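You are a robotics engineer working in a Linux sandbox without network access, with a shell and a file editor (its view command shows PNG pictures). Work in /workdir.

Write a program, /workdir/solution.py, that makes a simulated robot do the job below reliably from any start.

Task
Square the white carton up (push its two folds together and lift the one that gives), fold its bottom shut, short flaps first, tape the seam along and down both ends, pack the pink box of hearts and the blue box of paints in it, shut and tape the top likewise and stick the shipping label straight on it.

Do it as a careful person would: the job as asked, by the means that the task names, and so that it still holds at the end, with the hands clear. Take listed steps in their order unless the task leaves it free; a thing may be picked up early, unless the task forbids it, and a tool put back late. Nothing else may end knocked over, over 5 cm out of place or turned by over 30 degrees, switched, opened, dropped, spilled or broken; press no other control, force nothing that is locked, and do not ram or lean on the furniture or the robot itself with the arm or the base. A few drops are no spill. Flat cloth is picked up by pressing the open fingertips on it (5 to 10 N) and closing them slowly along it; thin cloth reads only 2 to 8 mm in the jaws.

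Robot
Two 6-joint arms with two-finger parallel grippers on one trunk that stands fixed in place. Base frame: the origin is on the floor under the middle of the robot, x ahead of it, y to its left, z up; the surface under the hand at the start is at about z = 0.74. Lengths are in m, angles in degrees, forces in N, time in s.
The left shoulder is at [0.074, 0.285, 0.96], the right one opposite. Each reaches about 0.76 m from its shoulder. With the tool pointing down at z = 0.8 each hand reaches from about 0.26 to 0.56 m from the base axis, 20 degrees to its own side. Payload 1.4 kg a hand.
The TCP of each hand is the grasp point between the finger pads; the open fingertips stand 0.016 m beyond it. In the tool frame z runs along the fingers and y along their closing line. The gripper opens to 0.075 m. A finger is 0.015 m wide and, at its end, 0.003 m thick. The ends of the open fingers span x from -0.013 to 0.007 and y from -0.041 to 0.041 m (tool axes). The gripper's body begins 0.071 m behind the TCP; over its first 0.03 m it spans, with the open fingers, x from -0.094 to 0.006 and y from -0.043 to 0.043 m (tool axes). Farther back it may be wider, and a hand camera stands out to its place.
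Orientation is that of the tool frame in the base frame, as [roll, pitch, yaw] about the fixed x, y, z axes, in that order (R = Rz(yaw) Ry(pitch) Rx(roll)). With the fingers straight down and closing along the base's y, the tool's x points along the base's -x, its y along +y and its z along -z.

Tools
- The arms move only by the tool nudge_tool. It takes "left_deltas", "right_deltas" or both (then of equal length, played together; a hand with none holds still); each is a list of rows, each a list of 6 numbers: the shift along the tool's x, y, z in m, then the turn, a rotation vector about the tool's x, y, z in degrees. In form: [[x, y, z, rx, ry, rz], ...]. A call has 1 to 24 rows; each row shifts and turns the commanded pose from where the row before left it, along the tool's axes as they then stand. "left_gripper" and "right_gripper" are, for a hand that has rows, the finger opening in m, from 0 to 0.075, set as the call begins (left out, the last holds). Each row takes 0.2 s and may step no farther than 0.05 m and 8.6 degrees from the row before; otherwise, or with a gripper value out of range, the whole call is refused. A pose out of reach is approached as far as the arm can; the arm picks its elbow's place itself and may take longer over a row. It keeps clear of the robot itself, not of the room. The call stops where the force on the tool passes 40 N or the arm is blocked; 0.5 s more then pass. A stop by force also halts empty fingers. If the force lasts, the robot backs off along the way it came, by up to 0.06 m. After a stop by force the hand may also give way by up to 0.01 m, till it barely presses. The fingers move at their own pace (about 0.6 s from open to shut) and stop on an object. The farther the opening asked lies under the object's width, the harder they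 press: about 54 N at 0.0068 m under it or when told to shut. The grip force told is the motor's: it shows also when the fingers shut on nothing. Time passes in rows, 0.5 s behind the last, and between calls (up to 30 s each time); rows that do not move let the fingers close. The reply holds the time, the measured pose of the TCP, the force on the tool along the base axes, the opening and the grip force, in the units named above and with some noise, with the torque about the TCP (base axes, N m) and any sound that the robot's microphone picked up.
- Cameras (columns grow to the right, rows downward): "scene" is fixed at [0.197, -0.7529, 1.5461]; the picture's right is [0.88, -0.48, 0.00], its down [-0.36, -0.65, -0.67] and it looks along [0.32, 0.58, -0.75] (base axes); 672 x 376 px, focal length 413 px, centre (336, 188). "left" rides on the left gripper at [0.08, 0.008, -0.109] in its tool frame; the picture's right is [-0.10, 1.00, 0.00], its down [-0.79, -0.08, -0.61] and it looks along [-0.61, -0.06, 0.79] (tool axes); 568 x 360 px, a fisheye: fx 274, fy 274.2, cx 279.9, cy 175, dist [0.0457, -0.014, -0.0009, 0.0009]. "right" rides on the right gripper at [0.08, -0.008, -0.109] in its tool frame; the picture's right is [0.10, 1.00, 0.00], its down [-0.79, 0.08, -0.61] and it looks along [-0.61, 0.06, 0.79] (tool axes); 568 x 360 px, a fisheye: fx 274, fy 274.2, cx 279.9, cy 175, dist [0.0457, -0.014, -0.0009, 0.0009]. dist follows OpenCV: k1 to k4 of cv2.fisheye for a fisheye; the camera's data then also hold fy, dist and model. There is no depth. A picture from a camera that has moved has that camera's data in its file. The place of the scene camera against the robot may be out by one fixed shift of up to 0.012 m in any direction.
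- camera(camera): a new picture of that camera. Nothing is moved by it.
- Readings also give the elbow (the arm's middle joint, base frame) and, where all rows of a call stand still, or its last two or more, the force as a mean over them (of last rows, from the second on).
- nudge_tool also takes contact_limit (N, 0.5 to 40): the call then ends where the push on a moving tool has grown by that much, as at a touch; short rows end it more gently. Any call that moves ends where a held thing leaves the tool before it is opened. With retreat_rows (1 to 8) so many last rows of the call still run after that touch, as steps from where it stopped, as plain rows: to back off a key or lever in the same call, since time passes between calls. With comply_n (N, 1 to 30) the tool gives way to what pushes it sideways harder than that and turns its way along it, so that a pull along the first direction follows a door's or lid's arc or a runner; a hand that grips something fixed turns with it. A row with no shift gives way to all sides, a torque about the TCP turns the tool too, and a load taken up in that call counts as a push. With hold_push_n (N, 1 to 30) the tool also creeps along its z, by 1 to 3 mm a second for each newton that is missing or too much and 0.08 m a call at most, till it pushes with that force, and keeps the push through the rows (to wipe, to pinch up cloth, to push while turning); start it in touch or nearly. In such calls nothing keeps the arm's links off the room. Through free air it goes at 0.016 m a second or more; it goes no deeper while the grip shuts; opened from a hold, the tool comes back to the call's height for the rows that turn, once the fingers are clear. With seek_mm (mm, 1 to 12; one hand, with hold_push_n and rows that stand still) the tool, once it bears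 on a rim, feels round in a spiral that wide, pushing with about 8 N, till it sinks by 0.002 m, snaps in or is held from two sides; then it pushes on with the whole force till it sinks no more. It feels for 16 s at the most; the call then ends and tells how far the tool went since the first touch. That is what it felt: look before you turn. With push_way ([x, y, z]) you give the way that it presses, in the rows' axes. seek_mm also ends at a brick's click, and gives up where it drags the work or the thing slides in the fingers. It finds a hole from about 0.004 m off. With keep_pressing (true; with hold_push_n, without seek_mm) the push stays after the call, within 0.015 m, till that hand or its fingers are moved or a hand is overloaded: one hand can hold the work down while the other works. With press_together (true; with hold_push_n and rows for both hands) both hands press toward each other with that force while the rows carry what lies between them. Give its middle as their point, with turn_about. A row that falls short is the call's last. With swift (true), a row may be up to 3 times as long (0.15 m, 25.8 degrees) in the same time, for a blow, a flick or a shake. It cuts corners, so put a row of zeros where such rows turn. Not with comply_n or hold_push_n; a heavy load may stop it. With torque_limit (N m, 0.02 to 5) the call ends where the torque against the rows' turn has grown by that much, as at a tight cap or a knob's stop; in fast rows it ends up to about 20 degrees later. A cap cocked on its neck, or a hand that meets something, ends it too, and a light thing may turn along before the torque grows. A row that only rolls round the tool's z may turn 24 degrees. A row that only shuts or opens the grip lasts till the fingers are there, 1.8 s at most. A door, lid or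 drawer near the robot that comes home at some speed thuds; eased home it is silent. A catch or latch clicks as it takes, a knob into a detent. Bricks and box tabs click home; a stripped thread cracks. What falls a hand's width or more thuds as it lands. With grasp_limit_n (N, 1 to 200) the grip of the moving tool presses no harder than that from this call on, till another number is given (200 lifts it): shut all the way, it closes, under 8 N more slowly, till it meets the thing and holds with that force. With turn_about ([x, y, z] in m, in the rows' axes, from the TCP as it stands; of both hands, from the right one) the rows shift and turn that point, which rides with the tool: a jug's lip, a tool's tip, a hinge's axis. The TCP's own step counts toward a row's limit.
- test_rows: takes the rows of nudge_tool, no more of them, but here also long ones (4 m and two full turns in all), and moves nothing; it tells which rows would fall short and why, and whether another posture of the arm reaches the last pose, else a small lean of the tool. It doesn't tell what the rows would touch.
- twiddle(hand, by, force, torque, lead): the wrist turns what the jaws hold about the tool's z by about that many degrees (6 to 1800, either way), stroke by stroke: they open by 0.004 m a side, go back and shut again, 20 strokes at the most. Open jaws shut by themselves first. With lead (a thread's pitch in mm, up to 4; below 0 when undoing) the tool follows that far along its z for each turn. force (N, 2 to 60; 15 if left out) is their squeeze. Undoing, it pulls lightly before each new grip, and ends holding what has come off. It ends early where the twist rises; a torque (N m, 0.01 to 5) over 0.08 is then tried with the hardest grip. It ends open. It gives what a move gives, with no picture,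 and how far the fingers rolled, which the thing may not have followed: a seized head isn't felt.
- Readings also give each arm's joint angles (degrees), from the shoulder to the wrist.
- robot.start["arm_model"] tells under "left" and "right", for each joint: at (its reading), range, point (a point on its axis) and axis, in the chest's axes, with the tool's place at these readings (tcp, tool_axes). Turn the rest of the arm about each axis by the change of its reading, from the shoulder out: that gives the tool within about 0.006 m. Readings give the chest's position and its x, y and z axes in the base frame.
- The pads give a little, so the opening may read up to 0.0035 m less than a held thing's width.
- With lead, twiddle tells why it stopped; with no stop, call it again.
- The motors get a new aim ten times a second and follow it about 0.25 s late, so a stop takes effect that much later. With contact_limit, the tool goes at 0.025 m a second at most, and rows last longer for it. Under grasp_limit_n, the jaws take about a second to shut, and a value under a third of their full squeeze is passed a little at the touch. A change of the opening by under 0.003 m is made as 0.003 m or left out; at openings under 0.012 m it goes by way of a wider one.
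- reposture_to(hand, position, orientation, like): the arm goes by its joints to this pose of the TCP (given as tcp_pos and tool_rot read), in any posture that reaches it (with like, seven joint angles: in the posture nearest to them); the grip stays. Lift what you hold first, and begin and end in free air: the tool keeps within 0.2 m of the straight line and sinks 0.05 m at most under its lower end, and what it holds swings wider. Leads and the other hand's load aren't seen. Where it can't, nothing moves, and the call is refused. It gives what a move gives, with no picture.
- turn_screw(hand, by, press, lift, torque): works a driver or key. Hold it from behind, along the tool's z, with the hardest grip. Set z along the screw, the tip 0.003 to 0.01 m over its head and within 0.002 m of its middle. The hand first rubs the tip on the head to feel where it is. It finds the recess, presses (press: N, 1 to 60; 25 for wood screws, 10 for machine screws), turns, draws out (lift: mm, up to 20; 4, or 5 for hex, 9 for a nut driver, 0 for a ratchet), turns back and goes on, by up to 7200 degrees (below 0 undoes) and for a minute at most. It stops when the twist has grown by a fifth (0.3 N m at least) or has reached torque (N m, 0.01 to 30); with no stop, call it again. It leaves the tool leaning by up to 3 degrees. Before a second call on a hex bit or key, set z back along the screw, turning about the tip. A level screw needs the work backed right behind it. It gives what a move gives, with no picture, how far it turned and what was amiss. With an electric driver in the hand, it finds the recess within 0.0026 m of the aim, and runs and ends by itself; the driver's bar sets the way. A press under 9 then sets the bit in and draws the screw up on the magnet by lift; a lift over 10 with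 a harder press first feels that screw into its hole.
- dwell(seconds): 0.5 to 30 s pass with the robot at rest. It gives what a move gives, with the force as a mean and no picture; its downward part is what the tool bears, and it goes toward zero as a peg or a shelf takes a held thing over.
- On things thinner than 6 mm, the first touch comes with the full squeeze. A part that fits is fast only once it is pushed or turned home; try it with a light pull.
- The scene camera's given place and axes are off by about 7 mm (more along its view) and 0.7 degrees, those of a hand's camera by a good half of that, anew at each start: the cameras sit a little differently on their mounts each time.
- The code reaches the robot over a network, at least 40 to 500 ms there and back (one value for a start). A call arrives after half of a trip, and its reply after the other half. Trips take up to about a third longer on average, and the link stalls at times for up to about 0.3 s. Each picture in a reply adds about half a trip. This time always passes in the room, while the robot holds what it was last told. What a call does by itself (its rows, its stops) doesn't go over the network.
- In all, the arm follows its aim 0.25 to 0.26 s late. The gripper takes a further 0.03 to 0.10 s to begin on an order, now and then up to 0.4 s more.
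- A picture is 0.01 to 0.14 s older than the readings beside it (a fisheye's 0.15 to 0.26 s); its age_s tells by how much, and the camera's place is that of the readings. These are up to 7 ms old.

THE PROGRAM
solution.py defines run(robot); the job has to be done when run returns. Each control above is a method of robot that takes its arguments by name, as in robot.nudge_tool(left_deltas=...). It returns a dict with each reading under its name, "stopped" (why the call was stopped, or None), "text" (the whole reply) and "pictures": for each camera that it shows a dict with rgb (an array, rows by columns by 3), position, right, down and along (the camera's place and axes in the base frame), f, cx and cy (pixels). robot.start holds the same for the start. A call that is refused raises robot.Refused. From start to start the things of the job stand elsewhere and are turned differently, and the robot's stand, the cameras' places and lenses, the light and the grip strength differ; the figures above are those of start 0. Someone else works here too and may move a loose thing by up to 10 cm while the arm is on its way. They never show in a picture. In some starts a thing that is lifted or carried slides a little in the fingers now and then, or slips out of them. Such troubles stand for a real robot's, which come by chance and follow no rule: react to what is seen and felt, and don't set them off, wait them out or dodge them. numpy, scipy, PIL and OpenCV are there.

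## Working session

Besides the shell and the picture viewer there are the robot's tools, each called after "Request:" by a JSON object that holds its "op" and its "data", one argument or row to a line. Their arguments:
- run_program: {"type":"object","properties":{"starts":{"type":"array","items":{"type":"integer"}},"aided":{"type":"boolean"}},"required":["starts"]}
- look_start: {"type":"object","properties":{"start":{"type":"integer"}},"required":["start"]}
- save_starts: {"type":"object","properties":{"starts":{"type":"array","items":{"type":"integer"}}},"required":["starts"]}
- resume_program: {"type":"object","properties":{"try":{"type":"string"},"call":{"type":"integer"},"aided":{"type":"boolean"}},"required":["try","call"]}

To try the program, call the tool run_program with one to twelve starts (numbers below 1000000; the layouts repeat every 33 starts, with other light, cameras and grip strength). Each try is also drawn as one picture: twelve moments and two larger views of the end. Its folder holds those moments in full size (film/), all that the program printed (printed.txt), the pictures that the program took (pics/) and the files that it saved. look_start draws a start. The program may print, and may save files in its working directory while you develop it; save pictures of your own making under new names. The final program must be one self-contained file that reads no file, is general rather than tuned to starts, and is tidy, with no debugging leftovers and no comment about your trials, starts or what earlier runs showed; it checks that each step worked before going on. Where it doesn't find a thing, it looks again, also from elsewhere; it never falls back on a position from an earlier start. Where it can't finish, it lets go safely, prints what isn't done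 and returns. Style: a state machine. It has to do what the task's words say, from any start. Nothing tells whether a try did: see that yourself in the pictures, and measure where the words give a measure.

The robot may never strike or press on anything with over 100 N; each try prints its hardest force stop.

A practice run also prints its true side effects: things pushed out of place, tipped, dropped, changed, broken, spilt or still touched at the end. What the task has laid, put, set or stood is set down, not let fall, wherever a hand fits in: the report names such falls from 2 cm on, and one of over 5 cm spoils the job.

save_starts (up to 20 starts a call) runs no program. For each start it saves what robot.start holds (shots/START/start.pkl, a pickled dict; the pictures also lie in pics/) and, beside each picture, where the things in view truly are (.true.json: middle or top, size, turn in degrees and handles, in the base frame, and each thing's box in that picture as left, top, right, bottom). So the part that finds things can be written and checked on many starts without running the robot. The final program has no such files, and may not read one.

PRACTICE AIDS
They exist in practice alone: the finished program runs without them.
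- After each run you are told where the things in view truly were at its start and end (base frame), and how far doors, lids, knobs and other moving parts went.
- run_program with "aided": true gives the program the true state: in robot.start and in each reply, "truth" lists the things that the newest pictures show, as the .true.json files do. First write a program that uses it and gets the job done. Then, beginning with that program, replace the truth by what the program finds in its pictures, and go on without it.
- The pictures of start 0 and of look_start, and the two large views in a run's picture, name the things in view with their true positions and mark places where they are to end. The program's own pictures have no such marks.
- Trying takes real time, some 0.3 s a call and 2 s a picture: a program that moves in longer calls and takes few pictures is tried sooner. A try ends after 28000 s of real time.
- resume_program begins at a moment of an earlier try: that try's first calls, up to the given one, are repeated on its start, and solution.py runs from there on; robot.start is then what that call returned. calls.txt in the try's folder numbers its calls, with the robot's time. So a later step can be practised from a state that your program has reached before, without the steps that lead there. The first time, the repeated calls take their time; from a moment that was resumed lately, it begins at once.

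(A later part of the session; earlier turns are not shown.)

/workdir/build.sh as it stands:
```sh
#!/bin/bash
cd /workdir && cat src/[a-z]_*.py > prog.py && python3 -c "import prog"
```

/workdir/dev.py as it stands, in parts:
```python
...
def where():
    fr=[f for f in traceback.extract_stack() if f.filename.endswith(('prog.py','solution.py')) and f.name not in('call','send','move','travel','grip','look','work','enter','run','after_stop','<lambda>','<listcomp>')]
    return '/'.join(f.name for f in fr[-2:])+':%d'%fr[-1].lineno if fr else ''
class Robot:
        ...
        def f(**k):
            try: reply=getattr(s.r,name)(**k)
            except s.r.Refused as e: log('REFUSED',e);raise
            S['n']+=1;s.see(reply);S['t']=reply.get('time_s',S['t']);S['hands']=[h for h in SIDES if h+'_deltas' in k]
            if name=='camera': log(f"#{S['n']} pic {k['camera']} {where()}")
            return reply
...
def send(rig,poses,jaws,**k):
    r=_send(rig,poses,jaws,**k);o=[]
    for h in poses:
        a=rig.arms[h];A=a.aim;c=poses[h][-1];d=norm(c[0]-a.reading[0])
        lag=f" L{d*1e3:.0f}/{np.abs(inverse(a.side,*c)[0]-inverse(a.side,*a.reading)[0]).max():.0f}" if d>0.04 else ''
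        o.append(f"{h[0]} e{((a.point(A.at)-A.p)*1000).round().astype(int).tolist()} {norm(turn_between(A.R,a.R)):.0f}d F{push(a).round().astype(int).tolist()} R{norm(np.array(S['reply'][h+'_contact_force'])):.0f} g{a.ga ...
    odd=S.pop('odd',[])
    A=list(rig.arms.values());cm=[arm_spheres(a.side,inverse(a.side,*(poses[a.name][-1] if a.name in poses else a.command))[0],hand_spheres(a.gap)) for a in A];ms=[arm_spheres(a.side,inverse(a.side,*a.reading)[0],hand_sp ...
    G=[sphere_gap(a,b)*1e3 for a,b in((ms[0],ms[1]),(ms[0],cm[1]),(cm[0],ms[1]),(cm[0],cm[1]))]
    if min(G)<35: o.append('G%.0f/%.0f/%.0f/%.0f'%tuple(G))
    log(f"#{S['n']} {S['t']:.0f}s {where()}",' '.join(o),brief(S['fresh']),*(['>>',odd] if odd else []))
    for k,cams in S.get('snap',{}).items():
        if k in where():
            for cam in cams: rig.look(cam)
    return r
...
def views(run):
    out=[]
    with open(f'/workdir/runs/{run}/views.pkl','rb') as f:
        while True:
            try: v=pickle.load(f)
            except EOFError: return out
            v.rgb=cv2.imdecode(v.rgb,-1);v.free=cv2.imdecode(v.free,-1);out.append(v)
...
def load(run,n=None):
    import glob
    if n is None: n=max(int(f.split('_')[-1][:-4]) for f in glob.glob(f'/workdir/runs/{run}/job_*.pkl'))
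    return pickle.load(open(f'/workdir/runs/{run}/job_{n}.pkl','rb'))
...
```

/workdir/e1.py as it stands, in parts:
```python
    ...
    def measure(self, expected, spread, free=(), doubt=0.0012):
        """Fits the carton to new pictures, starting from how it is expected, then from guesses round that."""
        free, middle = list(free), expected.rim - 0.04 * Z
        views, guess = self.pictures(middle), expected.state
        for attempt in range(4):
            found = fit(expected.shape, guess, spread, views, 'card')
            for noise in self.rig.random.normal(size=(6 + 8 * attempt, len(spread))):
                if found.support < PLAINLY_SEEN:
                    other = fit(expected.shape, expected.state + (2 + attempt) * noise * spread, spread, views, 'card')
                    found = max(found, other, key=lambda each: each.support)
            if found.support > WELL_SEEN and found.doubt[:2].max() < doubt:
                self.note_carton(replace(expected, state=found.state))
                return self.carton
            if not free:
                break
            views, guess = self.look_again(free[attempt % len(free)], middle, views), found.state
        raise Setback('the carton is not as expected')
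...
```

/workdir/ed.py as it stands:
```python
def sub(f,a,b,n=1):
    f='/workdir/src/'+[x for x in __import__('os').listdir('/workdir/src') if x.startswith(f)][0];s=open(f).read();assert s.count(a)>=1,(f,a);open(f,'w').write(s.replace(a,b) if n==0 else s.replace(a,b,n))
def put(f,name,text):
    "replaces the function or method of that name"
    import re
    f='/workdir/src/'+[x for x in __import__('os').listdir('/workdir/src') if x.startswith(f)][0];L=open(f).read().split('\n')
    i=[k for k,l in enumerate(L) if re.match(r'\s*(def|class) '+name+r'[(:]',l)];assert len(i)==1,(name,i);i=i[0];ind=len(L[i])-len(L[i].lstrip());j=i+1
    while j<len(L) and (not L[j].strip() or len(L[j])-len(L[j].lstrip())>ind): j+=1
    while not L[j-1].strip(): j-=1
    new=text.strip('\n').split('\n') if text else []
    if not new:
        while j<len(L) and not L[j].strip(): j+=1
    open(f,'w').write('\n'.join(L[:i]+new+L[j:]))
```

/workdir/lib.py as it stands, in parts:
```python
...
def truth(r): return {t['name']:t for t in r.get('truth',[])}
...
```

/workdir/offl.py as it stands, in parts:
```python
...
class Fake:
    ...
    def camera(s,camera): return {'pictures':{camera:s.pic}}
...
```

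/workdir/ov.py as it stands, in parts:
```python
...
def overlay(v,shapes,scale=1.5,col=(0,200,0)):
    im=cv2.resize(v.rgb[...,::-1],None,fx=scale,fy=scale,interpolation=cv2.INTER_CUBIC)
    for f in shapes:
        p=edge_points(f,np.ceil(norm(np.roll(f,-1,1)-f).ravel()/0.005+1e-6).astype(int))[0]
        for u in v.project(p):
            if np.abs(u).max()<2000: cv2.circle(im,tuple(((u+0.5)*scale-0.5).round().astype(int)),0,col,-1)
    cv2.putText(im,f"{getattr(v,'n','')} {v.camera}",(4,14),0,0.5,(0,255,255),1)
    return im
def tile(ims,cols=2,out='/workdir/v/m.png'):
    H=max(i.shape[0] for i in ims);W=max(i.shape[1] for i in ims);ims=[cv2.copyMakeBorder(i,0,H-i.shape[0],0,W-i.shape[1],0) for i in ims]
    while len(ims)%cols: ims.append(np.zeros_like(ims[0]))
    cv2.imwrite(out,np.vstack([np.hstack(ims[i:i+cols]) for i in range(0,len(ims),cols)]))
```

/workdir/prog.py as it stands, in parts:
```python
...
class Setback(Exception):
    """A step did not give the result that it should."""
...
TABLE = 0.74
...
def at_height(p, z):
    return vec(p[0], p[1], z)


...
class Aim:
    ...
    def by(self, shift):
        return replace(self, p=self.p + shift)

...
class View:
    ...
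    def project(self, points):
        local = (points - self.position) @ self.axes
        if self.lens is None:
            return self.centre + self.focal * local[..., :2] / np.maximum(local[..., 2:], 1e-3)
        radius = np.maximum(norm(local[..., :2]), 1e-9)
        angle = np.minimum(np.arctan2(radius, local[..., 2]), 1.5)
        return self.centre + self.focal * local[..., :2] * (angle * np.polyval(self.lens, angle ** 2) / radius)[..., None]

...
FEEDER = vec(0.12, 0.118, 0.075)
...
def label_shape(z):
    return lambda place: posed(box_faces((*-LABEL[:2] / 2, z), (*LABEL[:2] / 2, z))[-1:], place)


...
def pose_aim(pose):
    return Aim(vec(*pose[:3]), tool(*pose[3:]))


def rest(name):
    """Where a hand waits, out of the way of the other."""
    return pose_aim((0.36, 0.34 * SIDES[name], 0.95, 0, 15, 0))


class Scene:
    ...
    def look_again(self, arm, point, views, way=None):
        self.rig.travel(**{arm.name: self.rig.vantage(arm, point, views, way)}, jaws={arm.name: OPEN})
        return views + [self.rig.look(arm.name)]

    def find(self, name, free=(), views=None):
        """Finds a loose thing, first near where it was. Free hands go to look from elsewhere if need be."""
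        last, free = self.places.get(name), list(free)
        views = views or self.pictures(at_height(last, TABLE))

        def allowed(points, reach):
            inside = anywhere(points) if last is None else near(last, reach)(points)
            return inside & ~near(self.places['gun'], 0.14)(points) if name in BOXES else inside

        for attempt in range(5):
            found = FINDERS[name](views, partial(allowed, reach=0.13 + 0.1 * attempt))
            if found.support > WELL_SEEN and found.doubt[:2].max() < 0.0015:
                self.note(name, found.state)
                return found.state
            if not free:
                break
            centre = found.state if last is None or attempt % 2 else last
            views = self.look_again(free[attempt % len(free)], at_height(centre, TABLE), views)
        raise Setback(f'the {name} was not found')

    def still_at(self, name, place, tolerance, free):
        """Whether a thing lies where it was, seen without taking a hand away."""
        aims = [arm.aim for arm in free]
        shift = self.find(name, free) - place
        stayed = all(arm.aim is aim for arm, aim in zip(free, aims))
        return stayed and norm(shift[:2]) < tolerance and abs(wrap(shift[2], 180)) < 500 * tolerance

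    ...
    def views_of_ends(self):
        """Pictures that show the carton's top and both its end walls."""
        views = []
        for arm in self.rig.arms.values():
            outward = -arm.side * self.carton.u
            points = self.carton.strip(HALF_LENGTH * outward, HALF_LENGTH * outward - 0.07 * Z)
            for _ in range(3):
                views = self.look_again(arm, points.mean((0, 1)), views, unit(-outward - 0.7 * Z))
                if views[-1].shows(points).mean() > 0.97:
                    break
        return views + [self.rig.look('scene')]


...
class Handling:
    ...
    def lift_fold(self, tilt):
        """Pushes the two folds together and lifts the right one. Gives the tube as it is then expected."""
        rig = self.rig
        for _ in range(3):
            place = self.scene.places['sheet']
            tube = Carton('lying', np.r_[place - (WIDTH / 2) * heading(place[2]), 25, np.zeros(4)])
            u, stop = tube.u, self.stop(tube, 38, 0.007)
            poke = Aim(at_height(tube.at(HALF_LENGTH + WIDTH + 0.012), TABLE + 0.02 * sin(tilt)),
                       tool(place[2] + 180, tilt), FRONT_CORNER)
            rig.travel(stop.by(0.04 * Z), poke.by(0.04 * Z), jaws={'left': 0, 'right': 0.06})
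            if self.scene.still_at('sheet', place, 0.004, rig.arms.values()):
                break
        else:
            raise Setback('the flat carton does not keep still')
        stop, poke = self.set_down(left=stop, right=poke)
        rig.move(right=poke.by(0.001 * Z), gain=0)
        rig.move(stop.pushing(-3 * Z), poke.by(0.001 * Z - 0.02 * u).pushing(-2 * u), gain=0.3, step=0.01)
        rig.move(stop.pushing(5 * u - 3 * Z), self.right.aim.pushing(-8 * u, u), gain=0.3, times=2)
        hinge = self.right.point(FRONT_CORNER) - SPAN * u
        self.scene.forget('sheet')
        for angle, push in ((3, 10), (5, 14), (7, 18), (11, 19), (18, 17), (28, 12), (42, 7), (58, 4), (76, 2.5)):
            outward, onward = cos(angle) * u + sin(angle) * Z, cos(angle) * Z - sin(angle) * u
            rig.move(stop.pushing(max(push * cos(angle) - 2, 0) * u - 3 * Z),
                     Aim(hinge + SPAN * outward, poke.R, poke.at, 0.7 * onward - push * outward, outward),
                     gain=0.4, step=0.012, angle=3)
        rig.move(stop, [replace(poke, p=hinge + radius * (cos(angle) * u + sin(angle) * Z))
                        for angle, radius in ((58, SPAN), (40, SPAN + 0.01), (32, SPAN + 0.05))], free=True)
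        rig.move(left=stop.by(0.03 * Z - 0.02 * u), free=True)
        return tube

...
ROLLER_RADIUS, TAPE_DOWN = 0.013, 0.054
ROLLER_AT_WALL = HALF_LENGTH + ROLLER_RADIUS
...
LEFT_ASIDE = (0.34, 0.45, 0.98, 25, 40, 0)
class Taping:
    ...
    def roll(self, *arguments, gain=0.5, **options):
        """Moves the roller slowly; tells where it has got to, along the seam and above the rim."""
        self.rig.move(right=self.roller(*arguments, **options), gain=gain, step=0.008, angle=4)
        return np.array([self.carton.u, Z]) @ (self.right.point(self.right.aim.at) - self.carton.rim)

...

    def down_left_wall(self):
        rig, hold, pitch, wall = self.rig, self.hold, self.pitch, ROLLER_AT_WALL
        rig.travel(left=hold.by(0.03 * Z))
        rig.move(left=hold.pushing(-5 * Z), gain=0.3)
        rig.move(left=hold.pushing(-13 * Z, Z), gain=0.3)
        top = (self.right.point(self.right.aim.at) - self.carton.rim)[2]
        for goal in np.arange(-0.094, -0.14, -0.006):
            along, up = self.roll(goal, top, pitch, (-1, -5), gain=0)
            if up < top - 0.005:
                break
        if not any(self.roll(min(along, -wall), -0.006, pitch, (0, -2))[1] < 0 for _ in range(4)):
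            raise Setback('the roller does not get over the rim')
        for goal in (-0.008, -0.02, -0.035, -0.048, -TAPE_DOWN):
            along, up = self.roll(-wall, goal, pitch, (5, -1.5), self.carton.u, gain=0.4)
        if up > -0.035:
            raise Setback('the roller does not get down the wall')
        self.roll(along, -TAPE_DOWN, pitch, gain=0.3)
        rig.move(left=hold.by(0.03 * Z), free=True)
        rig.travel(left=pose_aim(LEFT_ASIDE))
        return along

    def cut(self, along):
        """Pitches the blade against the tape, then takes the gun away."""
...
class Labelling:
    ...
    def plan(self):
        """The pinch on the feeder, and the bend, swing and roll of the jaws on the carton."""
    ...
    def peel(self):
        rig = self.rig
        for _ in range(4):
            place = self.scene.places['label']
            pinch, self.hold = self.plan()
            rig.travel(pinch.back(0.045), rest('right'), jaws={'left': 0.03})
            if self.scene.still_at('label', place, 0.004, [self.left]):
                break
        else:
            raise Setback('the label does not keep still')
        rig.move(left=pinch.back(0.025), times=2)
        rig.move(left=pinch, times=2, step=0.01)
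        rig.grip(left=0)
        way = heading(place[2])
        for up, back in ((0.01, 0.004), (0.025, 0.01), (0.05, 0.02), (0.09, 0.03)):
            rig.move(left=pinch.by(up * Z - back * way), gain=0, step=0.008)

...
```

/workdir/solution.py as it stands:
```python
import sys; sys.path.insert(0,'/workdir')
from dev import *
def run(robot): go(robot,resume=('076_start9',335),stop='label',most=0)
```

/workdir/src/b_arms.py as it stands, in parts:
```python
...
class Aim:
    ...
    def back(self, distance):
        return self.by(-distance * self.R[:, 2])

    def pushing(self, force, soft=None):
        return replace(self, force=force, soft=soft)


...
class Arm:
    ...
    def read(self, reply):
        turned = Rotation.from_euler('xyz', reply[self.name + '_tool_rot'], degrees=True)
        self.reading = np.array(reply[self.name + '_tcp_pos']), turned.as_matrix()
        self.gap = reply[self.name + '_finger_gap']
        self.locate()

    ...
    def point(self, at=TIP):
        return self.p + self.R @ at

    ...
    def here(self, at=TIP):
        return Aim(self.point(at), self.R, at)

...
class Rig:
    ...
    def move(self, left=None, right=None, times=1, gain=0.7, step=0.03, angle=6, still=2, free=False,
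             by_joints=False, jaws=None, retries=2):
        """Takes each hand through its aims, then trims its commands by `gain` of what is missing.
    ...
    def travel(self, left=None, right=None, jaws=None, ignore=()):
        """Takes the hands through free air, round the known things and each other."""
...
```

```bash
cd /workdir; ./lt 428 446 084_start9 | cut -c1-175;  ./lt 466 520 084_start9 | cut -c1-215
```

```text
#428 long_flaps:1887 l e[3 1 2] 2d F[1 0 -10] R9 g22 L64/6 r e[3 2 -3] 2d F[0 -2 -7] R9 g22 Bt=24 Ft=26 Lt=103 Rt=103 |483 -80 792 y-90
#429 long_flaps:1887 l e[2 1 2] 1d F[1 0 -8] R7 g22 L56/6 r e[1 3 -2] 2d F[0 -3 -5] R9 g22 Bt=37 Ft=40 Lt=101 Rt=100 |483 -80 792 y-89
#430 long_flaps:1887 l e[4 3 3] 1d F[0 1 -6] R6 g22 L61/4 r e[2 4 -2] 6d F[-2 -7 -2] R9 g20 Bt=49 Ft=52 Lt=99 Rt=102 |483 -79 792 y-90
#431 long_flaps:1889 l e[10 3 5] 2d F[-1 -1 -4] R4 g30 L44/4 Bt=48 Ft=25 Lt=98 Rt=101 |485 -79 792 y-90 t89
#432 long_flaps:1890 l e[-2 -2 9] 1d F[0 -1 -1] R4 g50 Bt=50 Ft=24 Lt=86 Rt=97 |487 -82 792 y-90
#433 long_flaps:1891 l e[-2 2 -8] 1d F[1 -1 0] R1 g75 Bt=50 Ft=24 Lt=86 Rt=97 |487 -82 792 y-90
#434 long_flaps:1893 l e[22 6 1] 4d F[-2 -2 -1] R6 g75 Bt=50 Ft=29 Lt=86 Rt=97 |487 -82 792 y-90
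#435 long_flaps:1893 l e[14 4 5] 3d F[-3 -2 -3] R3 g75 Bt=50 Ft=38 Lt=87 Rt=97 |487 -82 792 y-90
#436 long_flaps:1893 l e[8 1 14] 2d F[-2 -4 -8] R8 g75 L54/4 Bt=50 Ft=44 Lt=88 Rt=98 |487 -82 792 y-90
#437 long_flaps:1895 r e[7 4 -1] 3d F[-2 -2 -4] R5 g33 Bt=49 Ft=44 Lt=88 Rt=96 |487 -82 793 y-90
#438 long_flaps:1896 r e[-2 1 2] 0d F[0 0 -1] R4 g34 Bt=49 Ft=44 Lt=88 Rt=88 |478 -92 792 y-91
#439 press_flaps:1797 l e[3 -6 17] 2d F[0 -2 -9] R12 g61 L68/4 Bt=59 Ft=54 Lt=88 Rt=88 |478 -92 792 y-91
#440 press_flaps:1797 l e[-2 -5 4] 1d F[-1 0 -11] R11 g44 L75/5 Bt=88 Ft=88 |478 -92 792 y-91
#441 press_flaps:1798 l e[-2 -2 7] 1d F[-1 -1 -13] R10 g44 L77/7 Bt=89 |478 -92 792 y-91
#442 press_flaps:1798 l e[-3 -3 7] 1d F[-1 0 -12] R11 g44 L77/6 Bt=89 |478 -92 792 y-91
#443 long_flaps:1899 l e[-3 -1 1] 2d F[1 -1 -1] R1 g75 Bt=53 Ft=62 Lt=88 Rt=88 |479 -92 792 y-91
#444 long_flaps:1900 l e[0 1 -2] 1d F[0 -1 0] R2 g75 Bt=48 Ft=48 Lt=88 Rt=88 |479 -92 792 y-91
#466 press_flaps:1798 l e[3 -1 6] 1d F[0 0 -11] R11 g43 L79/7 |479 -92 792 y-91
#467 r e[-4 0 -3] 1d F[-3 -1 4] R1 g22 |479 -92 792 y-91
#468 r e[-1 -1 -3] 0d F[-3 -1 4] R6 g22 L56/7 |479 -92 792 y-91
#469 r e[6 0 7] 2d F[-2 -1 2] R7 g22 L49/5 |479 -92 792 y-91
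#470 r e[3 -5 1] 1d F[-1 5 0] R10 g22 L62/8 |479 -92 792 y-91
#471 r e[4 -6 2] 1d F[-7 3 6] R9 g22 L61/8 |479 -92 792 y-91 >> ['heard: rip']
#472 r e[2 -5 3] 1d F[-2 5 1] R9 g22 L60/8 |479 -92 792 y-91 >> ['heard: rip']
#473 r e[0 1 2] 1d F[-1 1 1] R7 g22 L53/4 |479 -92 792 y-91
#474 r e[6 3 10] 2d F[-3 -1 2] R7 g22 L54/5 |479 -92 792 y-91
#475 r e[-5 8 -6] 2d F[-1 0 0] R2 g22 |479 -92 792 y-91
#476 r e[-3 3 0] 1d F[-1 -1 -9] R6 g22 L63/8 |479 -92 792 y-91 >> ['heard: rip']
#477 r e[3 1 -1] 0d F[-2 0 -8] R6 g22 L57/8 |479 -92 792 y-91 >> ['heard: rip']
#478 along_seam:1980 l e[2 3 -3] 1d F[0 -1 -1] R4 g44 |479 -92 792 y-91
#480 along_seam:1981 l e[3 1 3] 0d F[0 0 0] R3 g0 |479 -92 792 y-91
#481 r e[1 7 0] 1d F[0 0 -10] R4 g22 L50/8 |479 -92 792 y-91 >> ['heard: rip']
#482 r e[3 5 0] 1d F[-1 0 -10] R6 g22 |479 -92 792 y-91 >> ['heard: rip']
#483 r e[1 -5 2] 1d F[0 1 -10] R7 g22 |479 -92 792 y-91 >> ['heard: rip']
#484 r e[1 0 4] 0d F[-1 1 -10] R7 g22 |479 -92 792 y-91 >> ['heard: rip,rip']
#485 r e[1 0 5] 1d F[0 0 -7] R7 g22 |479 -92 792 y-91 >> ['heard: rip']
#486 r e[2 4 5] 1d F[0 0 -7] R8 g22 |479 -92 792 y-91 >> ['heard: rip']
#488 down_left_wall:1987 l e[-6 1 -2] 1d F[1 0 0] R2 g0 G27/27/24/24 |479 -92 792 y-91
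#489 down_left_wall:1988 l e[-6 8 2] 3d F[1 -3 -8] R12 g0 G22/23/14/16 |479 -92 792 y-91
#490 down_left_wall:1989 l e[-7 6 3] 2d F[1 -3 -16] R19 g0 L71/6 G23/23/7/9 |479 -92 792 y-91
#491 r e[1 1 -1] 1d F[0 0 -3] R6 g22 G19/19/3/5 |479 -92 792 y-91
#492 r e[1 0 -1] 1d F[0 0 -4] R8 g22 G19/17/5/4 |479 -92 792 y-91
#493 r e[2 8 -11] 4d F[0 -1 -3] R7 g22 G17/16/4/3 |479 -92 792 y-91
#494 r e[-3 3 -12] 4d F[1 -1 0] R3 g22 G36/33/25/21 |479 -92 792 y-91
#495 r e[-14 -31 22] 14d F[0 -2 -2] R4 g22 |480 -107 792 y-94 >> ['heard: rip']
#496 r e[-18 -43 37] 7d F[1 -1 -5] R1 g22 G38/33/25/19 |480 -107 792 y-94 >> ['heard: snap']
#497 r e[-13 -40 49] 7d F[0 0 -6] R9 g22 G38/42/25/29 |480 -107 792 y-94
#498 r e[-12 -36 57] 9d F[0 0 -9] R11 g22 G46/54/33/42 |480 -107 792 y-94 >> ['heard: rip']
#499 r e[-8 -35 53] 10d F[0 0 -12] R12 g23 |480 -107 792 y-94
!! SETBACK  the roller does not get down the wall line 2000
```

```bash
cd /workdir && python3 - <<'E'
from ed import *
put('j','down_left_wall','''    def down_left_wall(self):
        rig, hold, pitch, wall, u = self.rig, self.hold, self.pitch, ROLLER_AT_WALL, self.carton.u
        rig.travel(left=hold.by(0.03 * Z))
        rig.move(left=hold.by(0.012 * Z))
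        rig.move(left=hold.pushing(-5 * Z), gain=0)
        rig.move(left=self.left.here().pushing(-2 * u - 13 * Z), gain=0)
        top = (self.right.point(self.right.aim.at) - self.carton.rim)[2]
        for goal in np.arange(-0.094, -0.14, -0.006):
            along, up = self.roll(goal, top, pitch, (-1, -5), gain=0)
            if up < top - 0.005:
                break
        if not any(self.roll(min(along, -wall), -0.016, pitch, (0, -0.5), gain=0.4)[1] < -0.009 for _ in range(4)):
            raise Setback('the roller does not get over the rim')
        for goal, push in ((-0.022, 3), (-0.028, 5), (-0.04, 5), (-0.05, 5), (-TAPE_DOWN, 5)):
            along, up = self.roll(-wall, goal, pitch, (push, -1.5), u, gain=0.3)
            if up > goal + 0.02:
                raise Setback('the roller does not get down the wall')
        self.roll(along, up, pitch, (0, -1), gain=0)
        rig.move(left=hold.by(0.03 * Z), free=True)
        rig.travel(left=pose_aim(LEFT_ASIDE))
        return along
''')
E
./build.sh; ./rs 075_start9 301 "state='label',stop='put_gun_back',most=0,snap={'peel':['scene','left'],'lay':['scene','right'],'smooth':['scene']}"; python3 -c "
from dev import *
j=load('075_start9',301)[0];print(j.scene.carton,j.scene.places,j.left.load,j.right.load)"
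```

```text
Carton(stance='bottom up', state=array([  0.43 ,  -0.098, -89.345,  89.264,  89.933,  90.047,  88.057,  87.621])) {'sheet': array([  0.43 ,  -0.059, -89.357]), 'gun': array([ 0.384, -0.605, 61.919]), 'label': array([ 0.668,  0.237, 23.877]), 'pink box': array([  0.363,   0.408, 109.047]), 'blue box': array([  0.464,   0.358, 108.304])} None None
```

Request:
{"op": "resume_program", "data": {
  "try": "075_start9",
  "call": 301,
  "aided": true
}}

```text
start 9: the program ran to its end; ended at 603 s after 37 calls; force stops 0; side effects: none; picture: runs/085_start9/film.png
truly, at the start (base frame, m): pink box of hearts middle [0.503, 0.27, 0.76], turned 41.0 degrees; white carton inside top [0.473, -0.012, 0.813], turned -112.0 degrees; blue box of paints middle [0.37, 0.251, 0.757], turned -12.0 degrees; shipping label middle [0.655, 0.244, 0.815], turned -65.0 degrees; white carton back bottom flap middle [0.381, -0.126, 0.751], turned to 0.0 degrees (shut 90.0, open 0.0); white carton right bottom flap middle [0.374, -0.155, 0.744], turned to -0.0 degrees (shut 90.0, open 0.0); white carton front bottom flap middle [0.434, 0.004, 0.742], turned to 0.0 degrees (shut 90.0, open 0.0); white carton left bottom flap middle [0.449, 0.03, 0.748], turned to 0.0 degrees (shut 90.0, open 0.0); white carton back wall middle [0.461, -0.158, 0.751], turned to 178.0 degrees (shut 90.0, open 0.0); white carton right wall middle [0.45, -0.187, 0.744], turned to 2.0 degrees (shut 90.0, open 0.0); white carton left wall middle [0.526, -0.001, 0.748], turned to 2.0 degrees (shut 90.0, open 0.0); white carton back top flap middle [0.541, -0.191, 0.751], turned to 0.0 degrees (shut 90.0, open 0.0); white carton right top flap middle [0.526, -0.217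, 0.744], turned to -0.0 degrees (shut 90.0, open 0.0); white carton front top flap middle [0.594, -0.061, 0.742], turned to 0.0 degrees (shut 90.0, open 0.0); white carton left top flap middle [0.602, -0.032, 0.748], turned to 0.0 degrees (shut 90.0, open 0.0); label feeder middle [0.685, 0.258, 0.777], turned -65.0 degrees
truly, at the end (base frame, m): white carton middle [0.352, -0.092, 0.861], turned -88.0 degrees; pink box of hearts middle [0.348, 0.41, 0.76], turned 19.0 degrees; white carton inside top [0.424, -0.089, 0.906], turned -88.0 degrees; blue box of paints middle [0.449, 0.362, 0.757], turned -161.0 degrees; shipping label middle [0.655, 0.244, 0.815], turned -65.0 degrees; white carton right wall middle [0.427, -0.193, 0.861], turned to 88.4 degrees (shut 90.0, open 0.0); white carton right bottom flap middle [0.427, -0.157, 0.908], turned to 90.0 degrees (shut 90.0, open 0.0); label feeder middle [0.685, 0.258, 0.777], turned -65.0 degrees; white carton right top flap middle [0.427, -0.193, 0.779], turned to -0.0 degrees (shut 90.0, open 0.0); white carton front bottom flap middle [0.388, -0.091, 0.912], turned to 90.3 degrees (shut 90.0, open 0.0); white carton back bottom flap middle [0.46, -0.092, 0.912], turned to 90.1 degrees (shut 90.0, open 0.0); red tape gun middle [0.398, -0.538, 0.769], turned 63.0 degrees; white carton back wall middle [0.496, -0.091, 0.861], turned to 91.6 degrees (shut 90.0, open 0.0); white carton front top flap middle [0.351, -0.092, 0.775], turned to -0.9 degrees (shut 90.0, open 0.0); white carton left bottom flap middle [0.421, -0.025, 0.908], turned to 90.0 degrees (shut 90.0, open 0.0); white carton back top flap middle [0.495, -0.091, 0.775], turned to 0.5 degrees (shut 90.0, open 0.0)
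truly, parts that move: white carton back bottom flap turns from 90 (shut) to 0 (open) degrees: 0 at the start, 0 to 90.1 on the way, 90.1 at the end; white carton right bottom flap turns from 90 (shut) to 0 (open) degrees: -0 at the start, -0 to 90 on the way, 90 at the end; white carton front bottom flap turns from 90 (shut) to 0 (open) degrees: 0 at the start, 0 to 90.3 on the way, 90.3 at the end; white carton left bottom flap turns from 90 (shut) to 0 (open) degrees: 0 at the start, 0 to 90 on the way, 90 at the end; white carton back wall turns from 90 (shut) to 0 (open) degrees: 178 at the start, 91.6 to 178 on the way, 91.6 at the end; white carton right wall turns from 90 (shut) to 0 (open) degrees: 2 at the start, 2 to 88.4 on the way, 88.4 at the end; white carton left wall turns from 90 (shut) to 0 (open) degrees: 2 at the start, 2 to 88.4 on the way, 88.4 at the end; white carton back top flap turns from 90 (shut) to 0 (open) degrees: 0 at the start, 0 to 0.5 on the way, 0.5 at the end
```

```bash
cd /workdir; ./lg 301 400 085_start9 | cut -c1-200 | head -40; python3 - <<'E'
from ov import *
V=views('085_start9');print([(v.n,v.camera[0]) for v in V])
tile([overlay(v,[label_shape(0.815)(vec(0.668,0.237,23.9))],1.1) for v in V if v.camera!='scene'][:6],2)
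E
```

```text
== #301 0s label
#303 peel:2069 l e[0 0 0] 0d F[0 0 0] R2 g30 |352 -92 861 y-88 t90 L655 244 815 y-65 t0 z[0.814,0.816]
#307 peel:2069 r e[-2 1 -3] 1d F[0 0 1] R3 g75 |352 -92 861 y-88 t90 L655 244 815 y-65 t0 z[0.814,0.816]
   fit white sl s0.95 [668,232,26] +- [1.4,1.1,1.9]
#312 peel:2069 l e[0 -1 2] 0d F[2 0 -1] R3 g30 r e[-1 1 -2] 0d F[0 0 1] R2 g75 |352 -92 861 y-88 t90 L655 244 815 y-65 t0 z[0.814,0.816]
   fit white sl s0.85 [669,236,22] +- [1.6,1.3,2.2]
#318 look_again:1314 l e[1 0 2] 1d F[0 0 0] R5 g75 |352 -92 861 y-88 t90 L655 244 815 y-65 t0 z[0.814,0.816]
   fit white sll s0.89 [667,235,23] +- [1.1,0.9,1.5]
#320 peel:2069 r e[0 1 0] 0d F[0 0 0] R1 g75 |352 -92 861 y-88 t90 L655 244 815 y-65 t0 z[0.814,0.816]
#325 peel:2069 l e[-4 0 -4] 1d F[4 0 -1] R2 g30 |352 -92 861 y-88 t90 L655 244 815 y-65 t0 z[0.814,0.816]
   fit white sl s0.97 [669,232,27] +- [1.4,1.1,2.0]
#330 peel:2069 l e[-1 -2 1] 0d F[0 0 0] R2 g30 r e[0 0 0] 0d F[0 0 0] R4 g75 |352 -92 861 y-88 t90 L655 244 815 y-65 t0 z[0.814,0.816]
   fit white sl s0.85 [668,236,22] +- [1.6,1.3,2.2]
#337 look_again:1314 l e[-3 -1 -3] 1d F[0 0 0] R6 g75 |352 -92 861 y-88 t90 L655 244 815 y-65 t0 z[0.814,0.816]
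   fit white sll s0.95 [670,235,23] +- [1.0,0.9,1.6]
!! SETBACK  the label does not keep still line 2073
[(304, 's'), (305, 'l'), (308, 's'), (309, 'l'), (310, 's'), (311, 'l'), (313, 's'), (314, 'l'), (315, 's'), (316, 'l'), (319, 'l'), (321, 's'), (322, 'l'), (326, 's'), (327, 'l'), (328, 's'), (329, 'l'), (331, 's'), (332, 'l'), (333, 's'), (334, 'l'), (338, 'l')]
```

View /workdir/v/m.png

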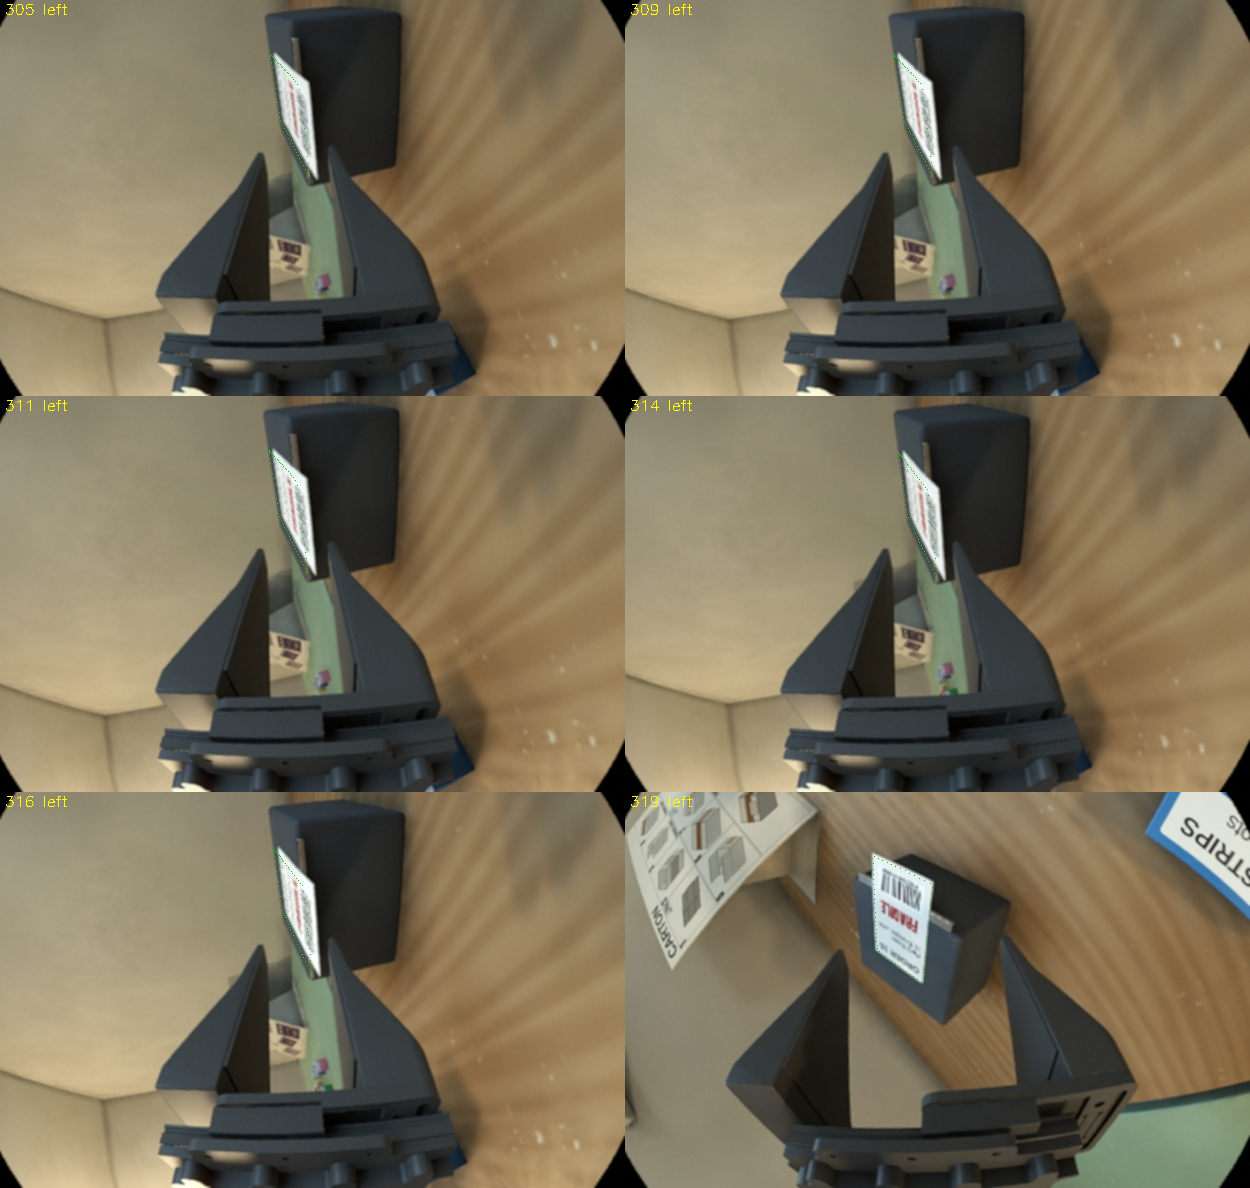

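```bash
cd /workdir && python3 - <<'E'
from ed import *
sub('g',"def find(self, name, free=(), views=None):","def find(self, name, free=(), views=None, doubt=0.0015):")
sub('g',"found.doubt[:2].max() < 0.0015:","found.doubt[:2].max() < doubt:")
sub('g',"shift = self.find(name, free) - place","shift = self.find(name, free, doubt=max(tolerance / 5, 0.0015)) - place")
sub('k','''            place = self.scene.places['label']
            pinch, self.hold = self.plan()
            rig.travel(pinch.back(0.045), rest('right'), jaws={'left': 0.03})
            if self.scene.still_at('label', place, 0.004, [self.left]):
''','''            views = []
            for _ in range(2):
                views = self.scene.look_again(self.left, at_height(self.scene.places['label'], TABLE + FEEDER[2]), views)
            place = self.scene.find('label', [self.left], views)
            pinch, self.hold = self.plan()
            rig.travel(left=pinch.back(0.045), jaws={'left': 0.03})
            if self.scene.still_at('label', place, 0.012, [self.left]):
''')
sub('k','''        rig = self.rig
        for _ in range(4):''','''        rig = self.rig
        rig.travel(right=rest('right'))
        for _ in range(4):''')
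s=open('dev.py').read().replace("if k in where():","if k in where() and 'look' not in where() and not any(f.name=='travel' for f in traceback.extract_stack()):");open('dev.py','w').write(s)
E
./build.sh
```

```text
(no output)
```

Request:
{"op": "resume_program", "data": {
  "try": "075_start9",
  "call": 301,
  "aided": true
}}

```text
start 9: the program ran to its end; ended at 644 s after 115 calls; force stops 0; side effects: none; picture: runs/086_start9/film.png
truly, at the start (base frame, m): pink box of hearts middle [0.503, 0.27, 0.76], turned 41.0 degrees; white carton inside top [0.473, -0.012, 0.813], turned -112.0 degrees; blue box of paints middle [0.37, 0.251, 0.757], turned -12.0 degrees; shipping label middle [0.655, 0.244, 0.815], turned -65.0 degrees; white carton back bottom flap middle [0.381, -0.126, 0.751], turned to 0.0 degrees (shut 90.0, open 0.0); white carton right bottom flap middle [0.374, -0.155, 0.744], turned to -0.0 degrees (shut 90.0, open 0.0); white carton front bottom flap middle [0.434, 0.004, 0.742], turned to 0.0 degrees (shut 90.0, open 0.0); white carton left bottom flap middle [0.449, 0.03, 0.748], turned to 0.0 degrees (shut 90.0, open 0.0); white carton back wall middle [0.461, -0.158, 0.751], turned to 178.0 degrees (shut 90.0, open 0.0); white carton right wall middle [0.45, -0.187, 0.744], turned to 2.0 degrees (shut 90.0, open 0.0); white carton left wall middle [0.526, -0.001, 0.748], turned to 2.0 degrees (shut 90.0, open 0.0); white carton back top flap middle [0.541, -0.191, 0.751], turned to 0.0 degrees (shut 90.0, open 0.0); white carton right top flap middle [0.526, -0.217, 0.744], turned to -0.0 degrees (shut 90.0, open 0.0); white carton front top flap middle [0.594, -0.061, 0.742], turned to 0.0 degrees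 (shut 90.0, open 0.0); white carton left top flap middle [0.602, -0.032, 0.748], turned to 0.0 degrees (shut 90.0, open 0.0); label feeder middle [0.685, 0.258, 0.777], turned -65.0 degrees
truly, at the end (base frame, m): white carton middle [0.352, -0.09, 0.861], turned -88.0 degrees; pink box of hearts middle [0.348, 0.41, 0.76], turned 19.0 degrees; white carton inside top [0.424, -0.088, 0.906], turned -88.0 degrees; blue box of paints middle [0.449, 0.362, 0.757], turned -161.0 degrees; shipping label middle [0.398, -0.093, 0.914], turned -179.0 degrees; white carton right bottom flap middle [0.427, -0.156, 0.908], turned to 89.9 degrees (shut 90.0, open 0.0); white carton front bottom flap middle [0.388, -0.089, 0.912], turned to 90.3 degrees (shut 90.0, open 0.0); white carton back bottom flap middle [0.46, -0.091, 0.912], turned to 90.0 degrees (shut 90.0, open 0.0); white carton right wall middle [0.427, -0.192, 0.861], turned to 88.4 degrees (shut 90.0, open 0.0); white carton back wall middle [0.496, -0.089, 0.861], turned to 91.6 degrees (shut 90.0, open 0.0); white carton right top flap middle [0.427, -0.192, 0.779], turned to -0.0 degrees (shut 90.0, open 0.0); white carton front top flap middle [0.351, -0.09, 0.775], turned to -1.3 degrees (shut 90.0, open 0.0); white carton back top flap middle [0.495, -0.089, 0.775], turned to 1.6 degrees (shut 90.0, open 0.0); label feeder middle [0.685, 0.258, 0.777], turned -65.0 degrees; red tape gun middle [0.398, -0.538, 0.769], turned 63.0 degrees
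truly, parts that move: white carton back bottom flap turns from 90 (shut) to 0 (open) degrees: 0 at the start, 0 to 90.1 on the way, 90 at the end; white carton right bottom flap turns from 90 (shut) to 0 (open) degrees: -0 at the start, -0 to 90 on the way, 89.9 at the end; white carton front bottom flap turns from 90 (shut) to 0 (open) degrees: 0 at the start, 0 to 90.3 on the way, 90.3 at the end; white carton left bottom flap turns from 90 (shut) to 0 (open) degrees: 0 at the start, 0 to 90 on the way, 90 at the end; white carton back wall turns from 90 (shut) to 0 (open) degrees: 178 at the start, 91.6 to 178 on the way, 91.6 at the end; white carton right wall turns from 90 (shut) to 0 (open) degrees: 2 at the start, 2 to 88.4 on the way, 88.4 at the end; white carton left wall turns from 90 (shut) to 0 (open) degrees: 2 at the start, 2 to 88.4 on the way, 88.4 at the end; white carton back top flap turns from 90 (shut) to 0 (open) degrees: 0 at the start, 0 to 1.6 on the way, 1.6 at the end
```

```bash
cd /workdir; ./lg 301 420 086_start9 | sed 's/|352[^L]*//; s/[0-9]*s //' | cut -c1-170 | head -50; python3 - <<'E'
from ov import *
V=views('086_start9')
def crop(v,P,w=90,f=2.4):
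    u=v.project(P).astype(int);im=cv2.copyMakeBorder(v.rgb[...,::-1],200,200,200,200,0)[u[1]+200-int(w*.75):u[1]+200+int(w*.75),u[0]+200-w:u[0]+200+w]
    im=cv2.resize(im,(330,248),interpolation=cv2.INTER_CUBIC);cv2.putText(im,f"{v.n} {v.camera}",(4,14),0,0.5,(0,255,255),1);return im
Sx=[v for v in V if v.camera=='scene' and v.n>312]
o=[crop(v,vec(*v.truth['shipping label']['centre']) if 'shipping label' in v.truth else vec(0.4,-0.09,0.92),60) for v in Sx]
tile([o[i] for i in np.linspace(2,len(o)-1,16).astype(int)],4)
E
```

```text
== #301 label
#303 peel:2066 r e[-1 1 -2] 1d F[0 0 1] R3 g75 L655 244 815 y-65 t0 z[0.814,0.816]
#304 look_again:1314 l e[-1 -1 -1] 1d F[1 0 1] R4 g75 L655 244 815 y-65 t0 z[0.814,0.816]
#306 look_again:1314 l e[-1 0 1] 0d F[0 0 0] R4 g75 L655 244 815 y-65 t0 z[0.814,0.816]
   fit white ll s0.98 [668,235,24] +- [0.8,0.7,1.2]
#309 peel:2073 l e[-1 -3 0] 1d F[2 0 0] R3 g30 L655 244 815 y-65 t0 z[0.814,0.816]
   fit white sl s0.93 [668,234,25] +- [1.6,1.2,2.0]
#312 peel:2078 l e[1 -2 3] 0d F[0 0 0] R3 g30 L655 244 815 y-65 t0 z[0.814,0.816]
#315 peel:2078 l e[-1 0 -2] 0d F[2 0 0] R2 g30 L655 244 815 y-65 t0 z[0.814,0.816]
#318 peel:2079 l e[-1 -1 -1] 0d F[2 0 0] R4 g30 L655 244 815 y-65 t0 z[0.814,0.816]
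#321 peel:2079 l e[0 -1 0] 0d F[1 0 0] R2 g30 L655 244 815 y-65 t0 z[0.814,0.816]
#324 peel:2080 l e[0 -1 2] 0d F[3 0 -1] R2 g0 L655 244 820 y-65 t0 z[0.815,0.824]
#327 peel:2083 l e[-1 0 -5] 0d F[1 0 0] R4 g0 L651 245 821 y-65 t4 z[0.815,0.827]
#330 peel:2083 l e[0 2 -5] 0d F[0 0 0] R3 g0 L646 245 828 y-64 t16 z[0.815,0.842]
#333 peel:2083 l e[1 2 -6] 0d F[-1 0 1] R4 g0 L635 240 846 y-65 t26 z[0.827,0.866]
#336 peel:2083 l e[2 3 -5] 0d F[-2 0 1] R3 g0 L627 236 887 y-65 t26 z[0.867,0.907]
#339 lay:2095 r e[-3 1 -3] 1d F[0 0 1] R5 g75 L626 236 887 y-65 t26 z[0.867,0.907]
#341 lay:2095 l e[1 0 1] 0d F[0 0 0] R2 g0 L402 -98 988 y-178 t35 z[0.962,1.015]
#342 lay:2096 l e[2 0 0] 0d F[0 0 0] R1 g0 L402 -98 958 y-178 t34 z[0.931,0.985]
#345 lay:2096 l e[0 -1 -1] 0d F[0 0 0] R3 g0 L400 -99 956 y-179 t35 z[0.929,0.984]
#348 lay:2098 l e[0 0 3] 1d F[0 0 0] R2 g0 L398 -98 941 y-179 t35 z[0.914,0.968]
#351 lay:2098 l e[0 0 2] 0d F[0 -1 0] R2 g0 L397 -98 930 y-179 t19 z[0.914,0.946]
#354 lay:2098 l e[-1 0 3] 1d F[0 -1 -1] R3 g0 |351 -91 861 y-88 t90 L396 -95 921 y-179 t1 z[0.914,0.928]
#357 dab:2088 r e[-1 0 -1] 0d F[0 0 0] R4 g36 |351 -91 861 y-88 t90 L396 -95 921 y-179 t0 z[0.914,0.928]
#360 dab:2089 r e[-2 0 0] 1d F[1 0 -6] R11 g36 G45/32/55/41 |351 -91 861 y-88 t90 L396 -95 921 y-179 t0 z[0.914,0.928]
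#363 lay:2102 r e[2 1 0] 0d F[0 0 0] R2 g36 |351 -90 861 y-88 t90 L396 -94 921 y-179 t0 z[0.914,0.928]
#366 dab:2088 r e[1 3 -1] 1d F[0 0 1] R5 g36 G32/33/42/43 |351 -90 861 y-88 t90 L396 -94 921 y-179 t0 z[0.914,0.928]
#369 dab:2089 r e[-2 -1 1] 0d F[1 0 -6] R12 g36 G26/15/37/23 |351 -90 861 y-88 t90 L396 -94 921 y-179 t0 z[0.914,0.928]
#372 lay:2103 l e[-2 -2 -1] 1d F[0 1 -1] R1 g12 G19/10/18/8 |351 -90 861 y-88 t90 L397 -93 919 y-179 t0 z[0.914,0.924]
#375 lay:2104 l e[0 0 -8] 1d F[0 1 0] R4 g12 G37/26/38/28 L397 -93 914 y-179 t0 z[0.914,0.915]
#378 lay:2105 l e[-2 2 -8] 1d F[0 0 0] R3 g12 G54/39/47/31 L397 -93 914 y-179 t0 z[0.914,0.915]
#381 lay:2106 r e[-1 0 0] 0d F[0 0 0] R2 g36 L397 -93 914 y-179 t0 z[0.914,0.915]
#384 lay:2107 l e[0 3 0] 0d F[0 0 0] R2 g12 L397 -93 914 y-179 t0 z[0.914,0.915]
#385 dab:2088 r e[0 0 2] 0d F[0 0 0] R4 g36 L397 -93 914 y-179 t0 z[0.914,0.915]
#387 dab:2089 r e[-1 -2 0] 1d F[1 0 -6] R12 g36 L397 -93 914 y-179 t0 z[0.914,0.914]
#389 smooth:2111 r e[0 -2 -2] 0d F[0 0 1] R2 g36 L397 -93 914 y-179 t0 z[0.914,0.914]
#391 dab:2088 r e[0 -2 -1] 0d F[0 0 0] R4 g36 L397 -93 914 y-179 t0 z[0.914,0.914]
#393 dab:2089 r e[-2 -2 0] 1d F[1 0 -6] R12 g36 L397 -93 914 y-179 t0 z[0.914,0.914]
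#395 smooth:2111 r e[0 -1 -3] 0d F[0 0 1] R2 g36 L397 -93 914 y-179 t0 z[0.914,0.914]
#397 dab:2088 r e[0 -1 0] 0d F[0 0 0] R4 g36 L397 -93 914 y-179 t0 z[0.914,0.914]
#399 dab:2089 r e[-1 0 0] 1d F[1 0 -6] R13 g36 L397 -93 914 y-179 t0 z[0.914,0.914]
#401 smooth:2111 r e[1 0 -2] 0d F[0 0 1] R1 g36 L397 -93 914 y-179 t0 z[0.914,0.914]
#403 dab:2088 r e[0 2 -3] 1d F[0 0 1] R3 g36 L397 -93 914 y-179 t0 z[0.914,0.914]
#405 dab:2089 r e[-3 -1 1] 1d F[1 0 -5] R11 g36 L397 -93 914 y-179 t0 z[0.914,0.914]
#407 smooth:2111 r e[-2 0 -2] 0d F[0 0 1] R1 g36 L397 -93 914 y-179 t0 z[0.914,0.914]
#409 dab:2088 r e[0 0 -1] 0d F[0 0 1] R4 g36 L397 -93 914 y-179 t0 z[0.914,0.914]
#411 dab:2089 r e[-3 -2 0] 1d F[1 0 -5] R10 g36 L398 -93 914 y-179 t0 z[0.914,0.914]
#413 smooth:2111 r e[1 1 1] 0d F[0 0 1] R1 g36 L398 -93 914 y-179 t0 z[0.914,0.914]
#415 smooth:2112 r e[-1 0 -1] 0d F[0 0 0] R5 g36 L398 -93 914 y-179 t0 z[0.914,0.914]
== #416 put_gun_back
```

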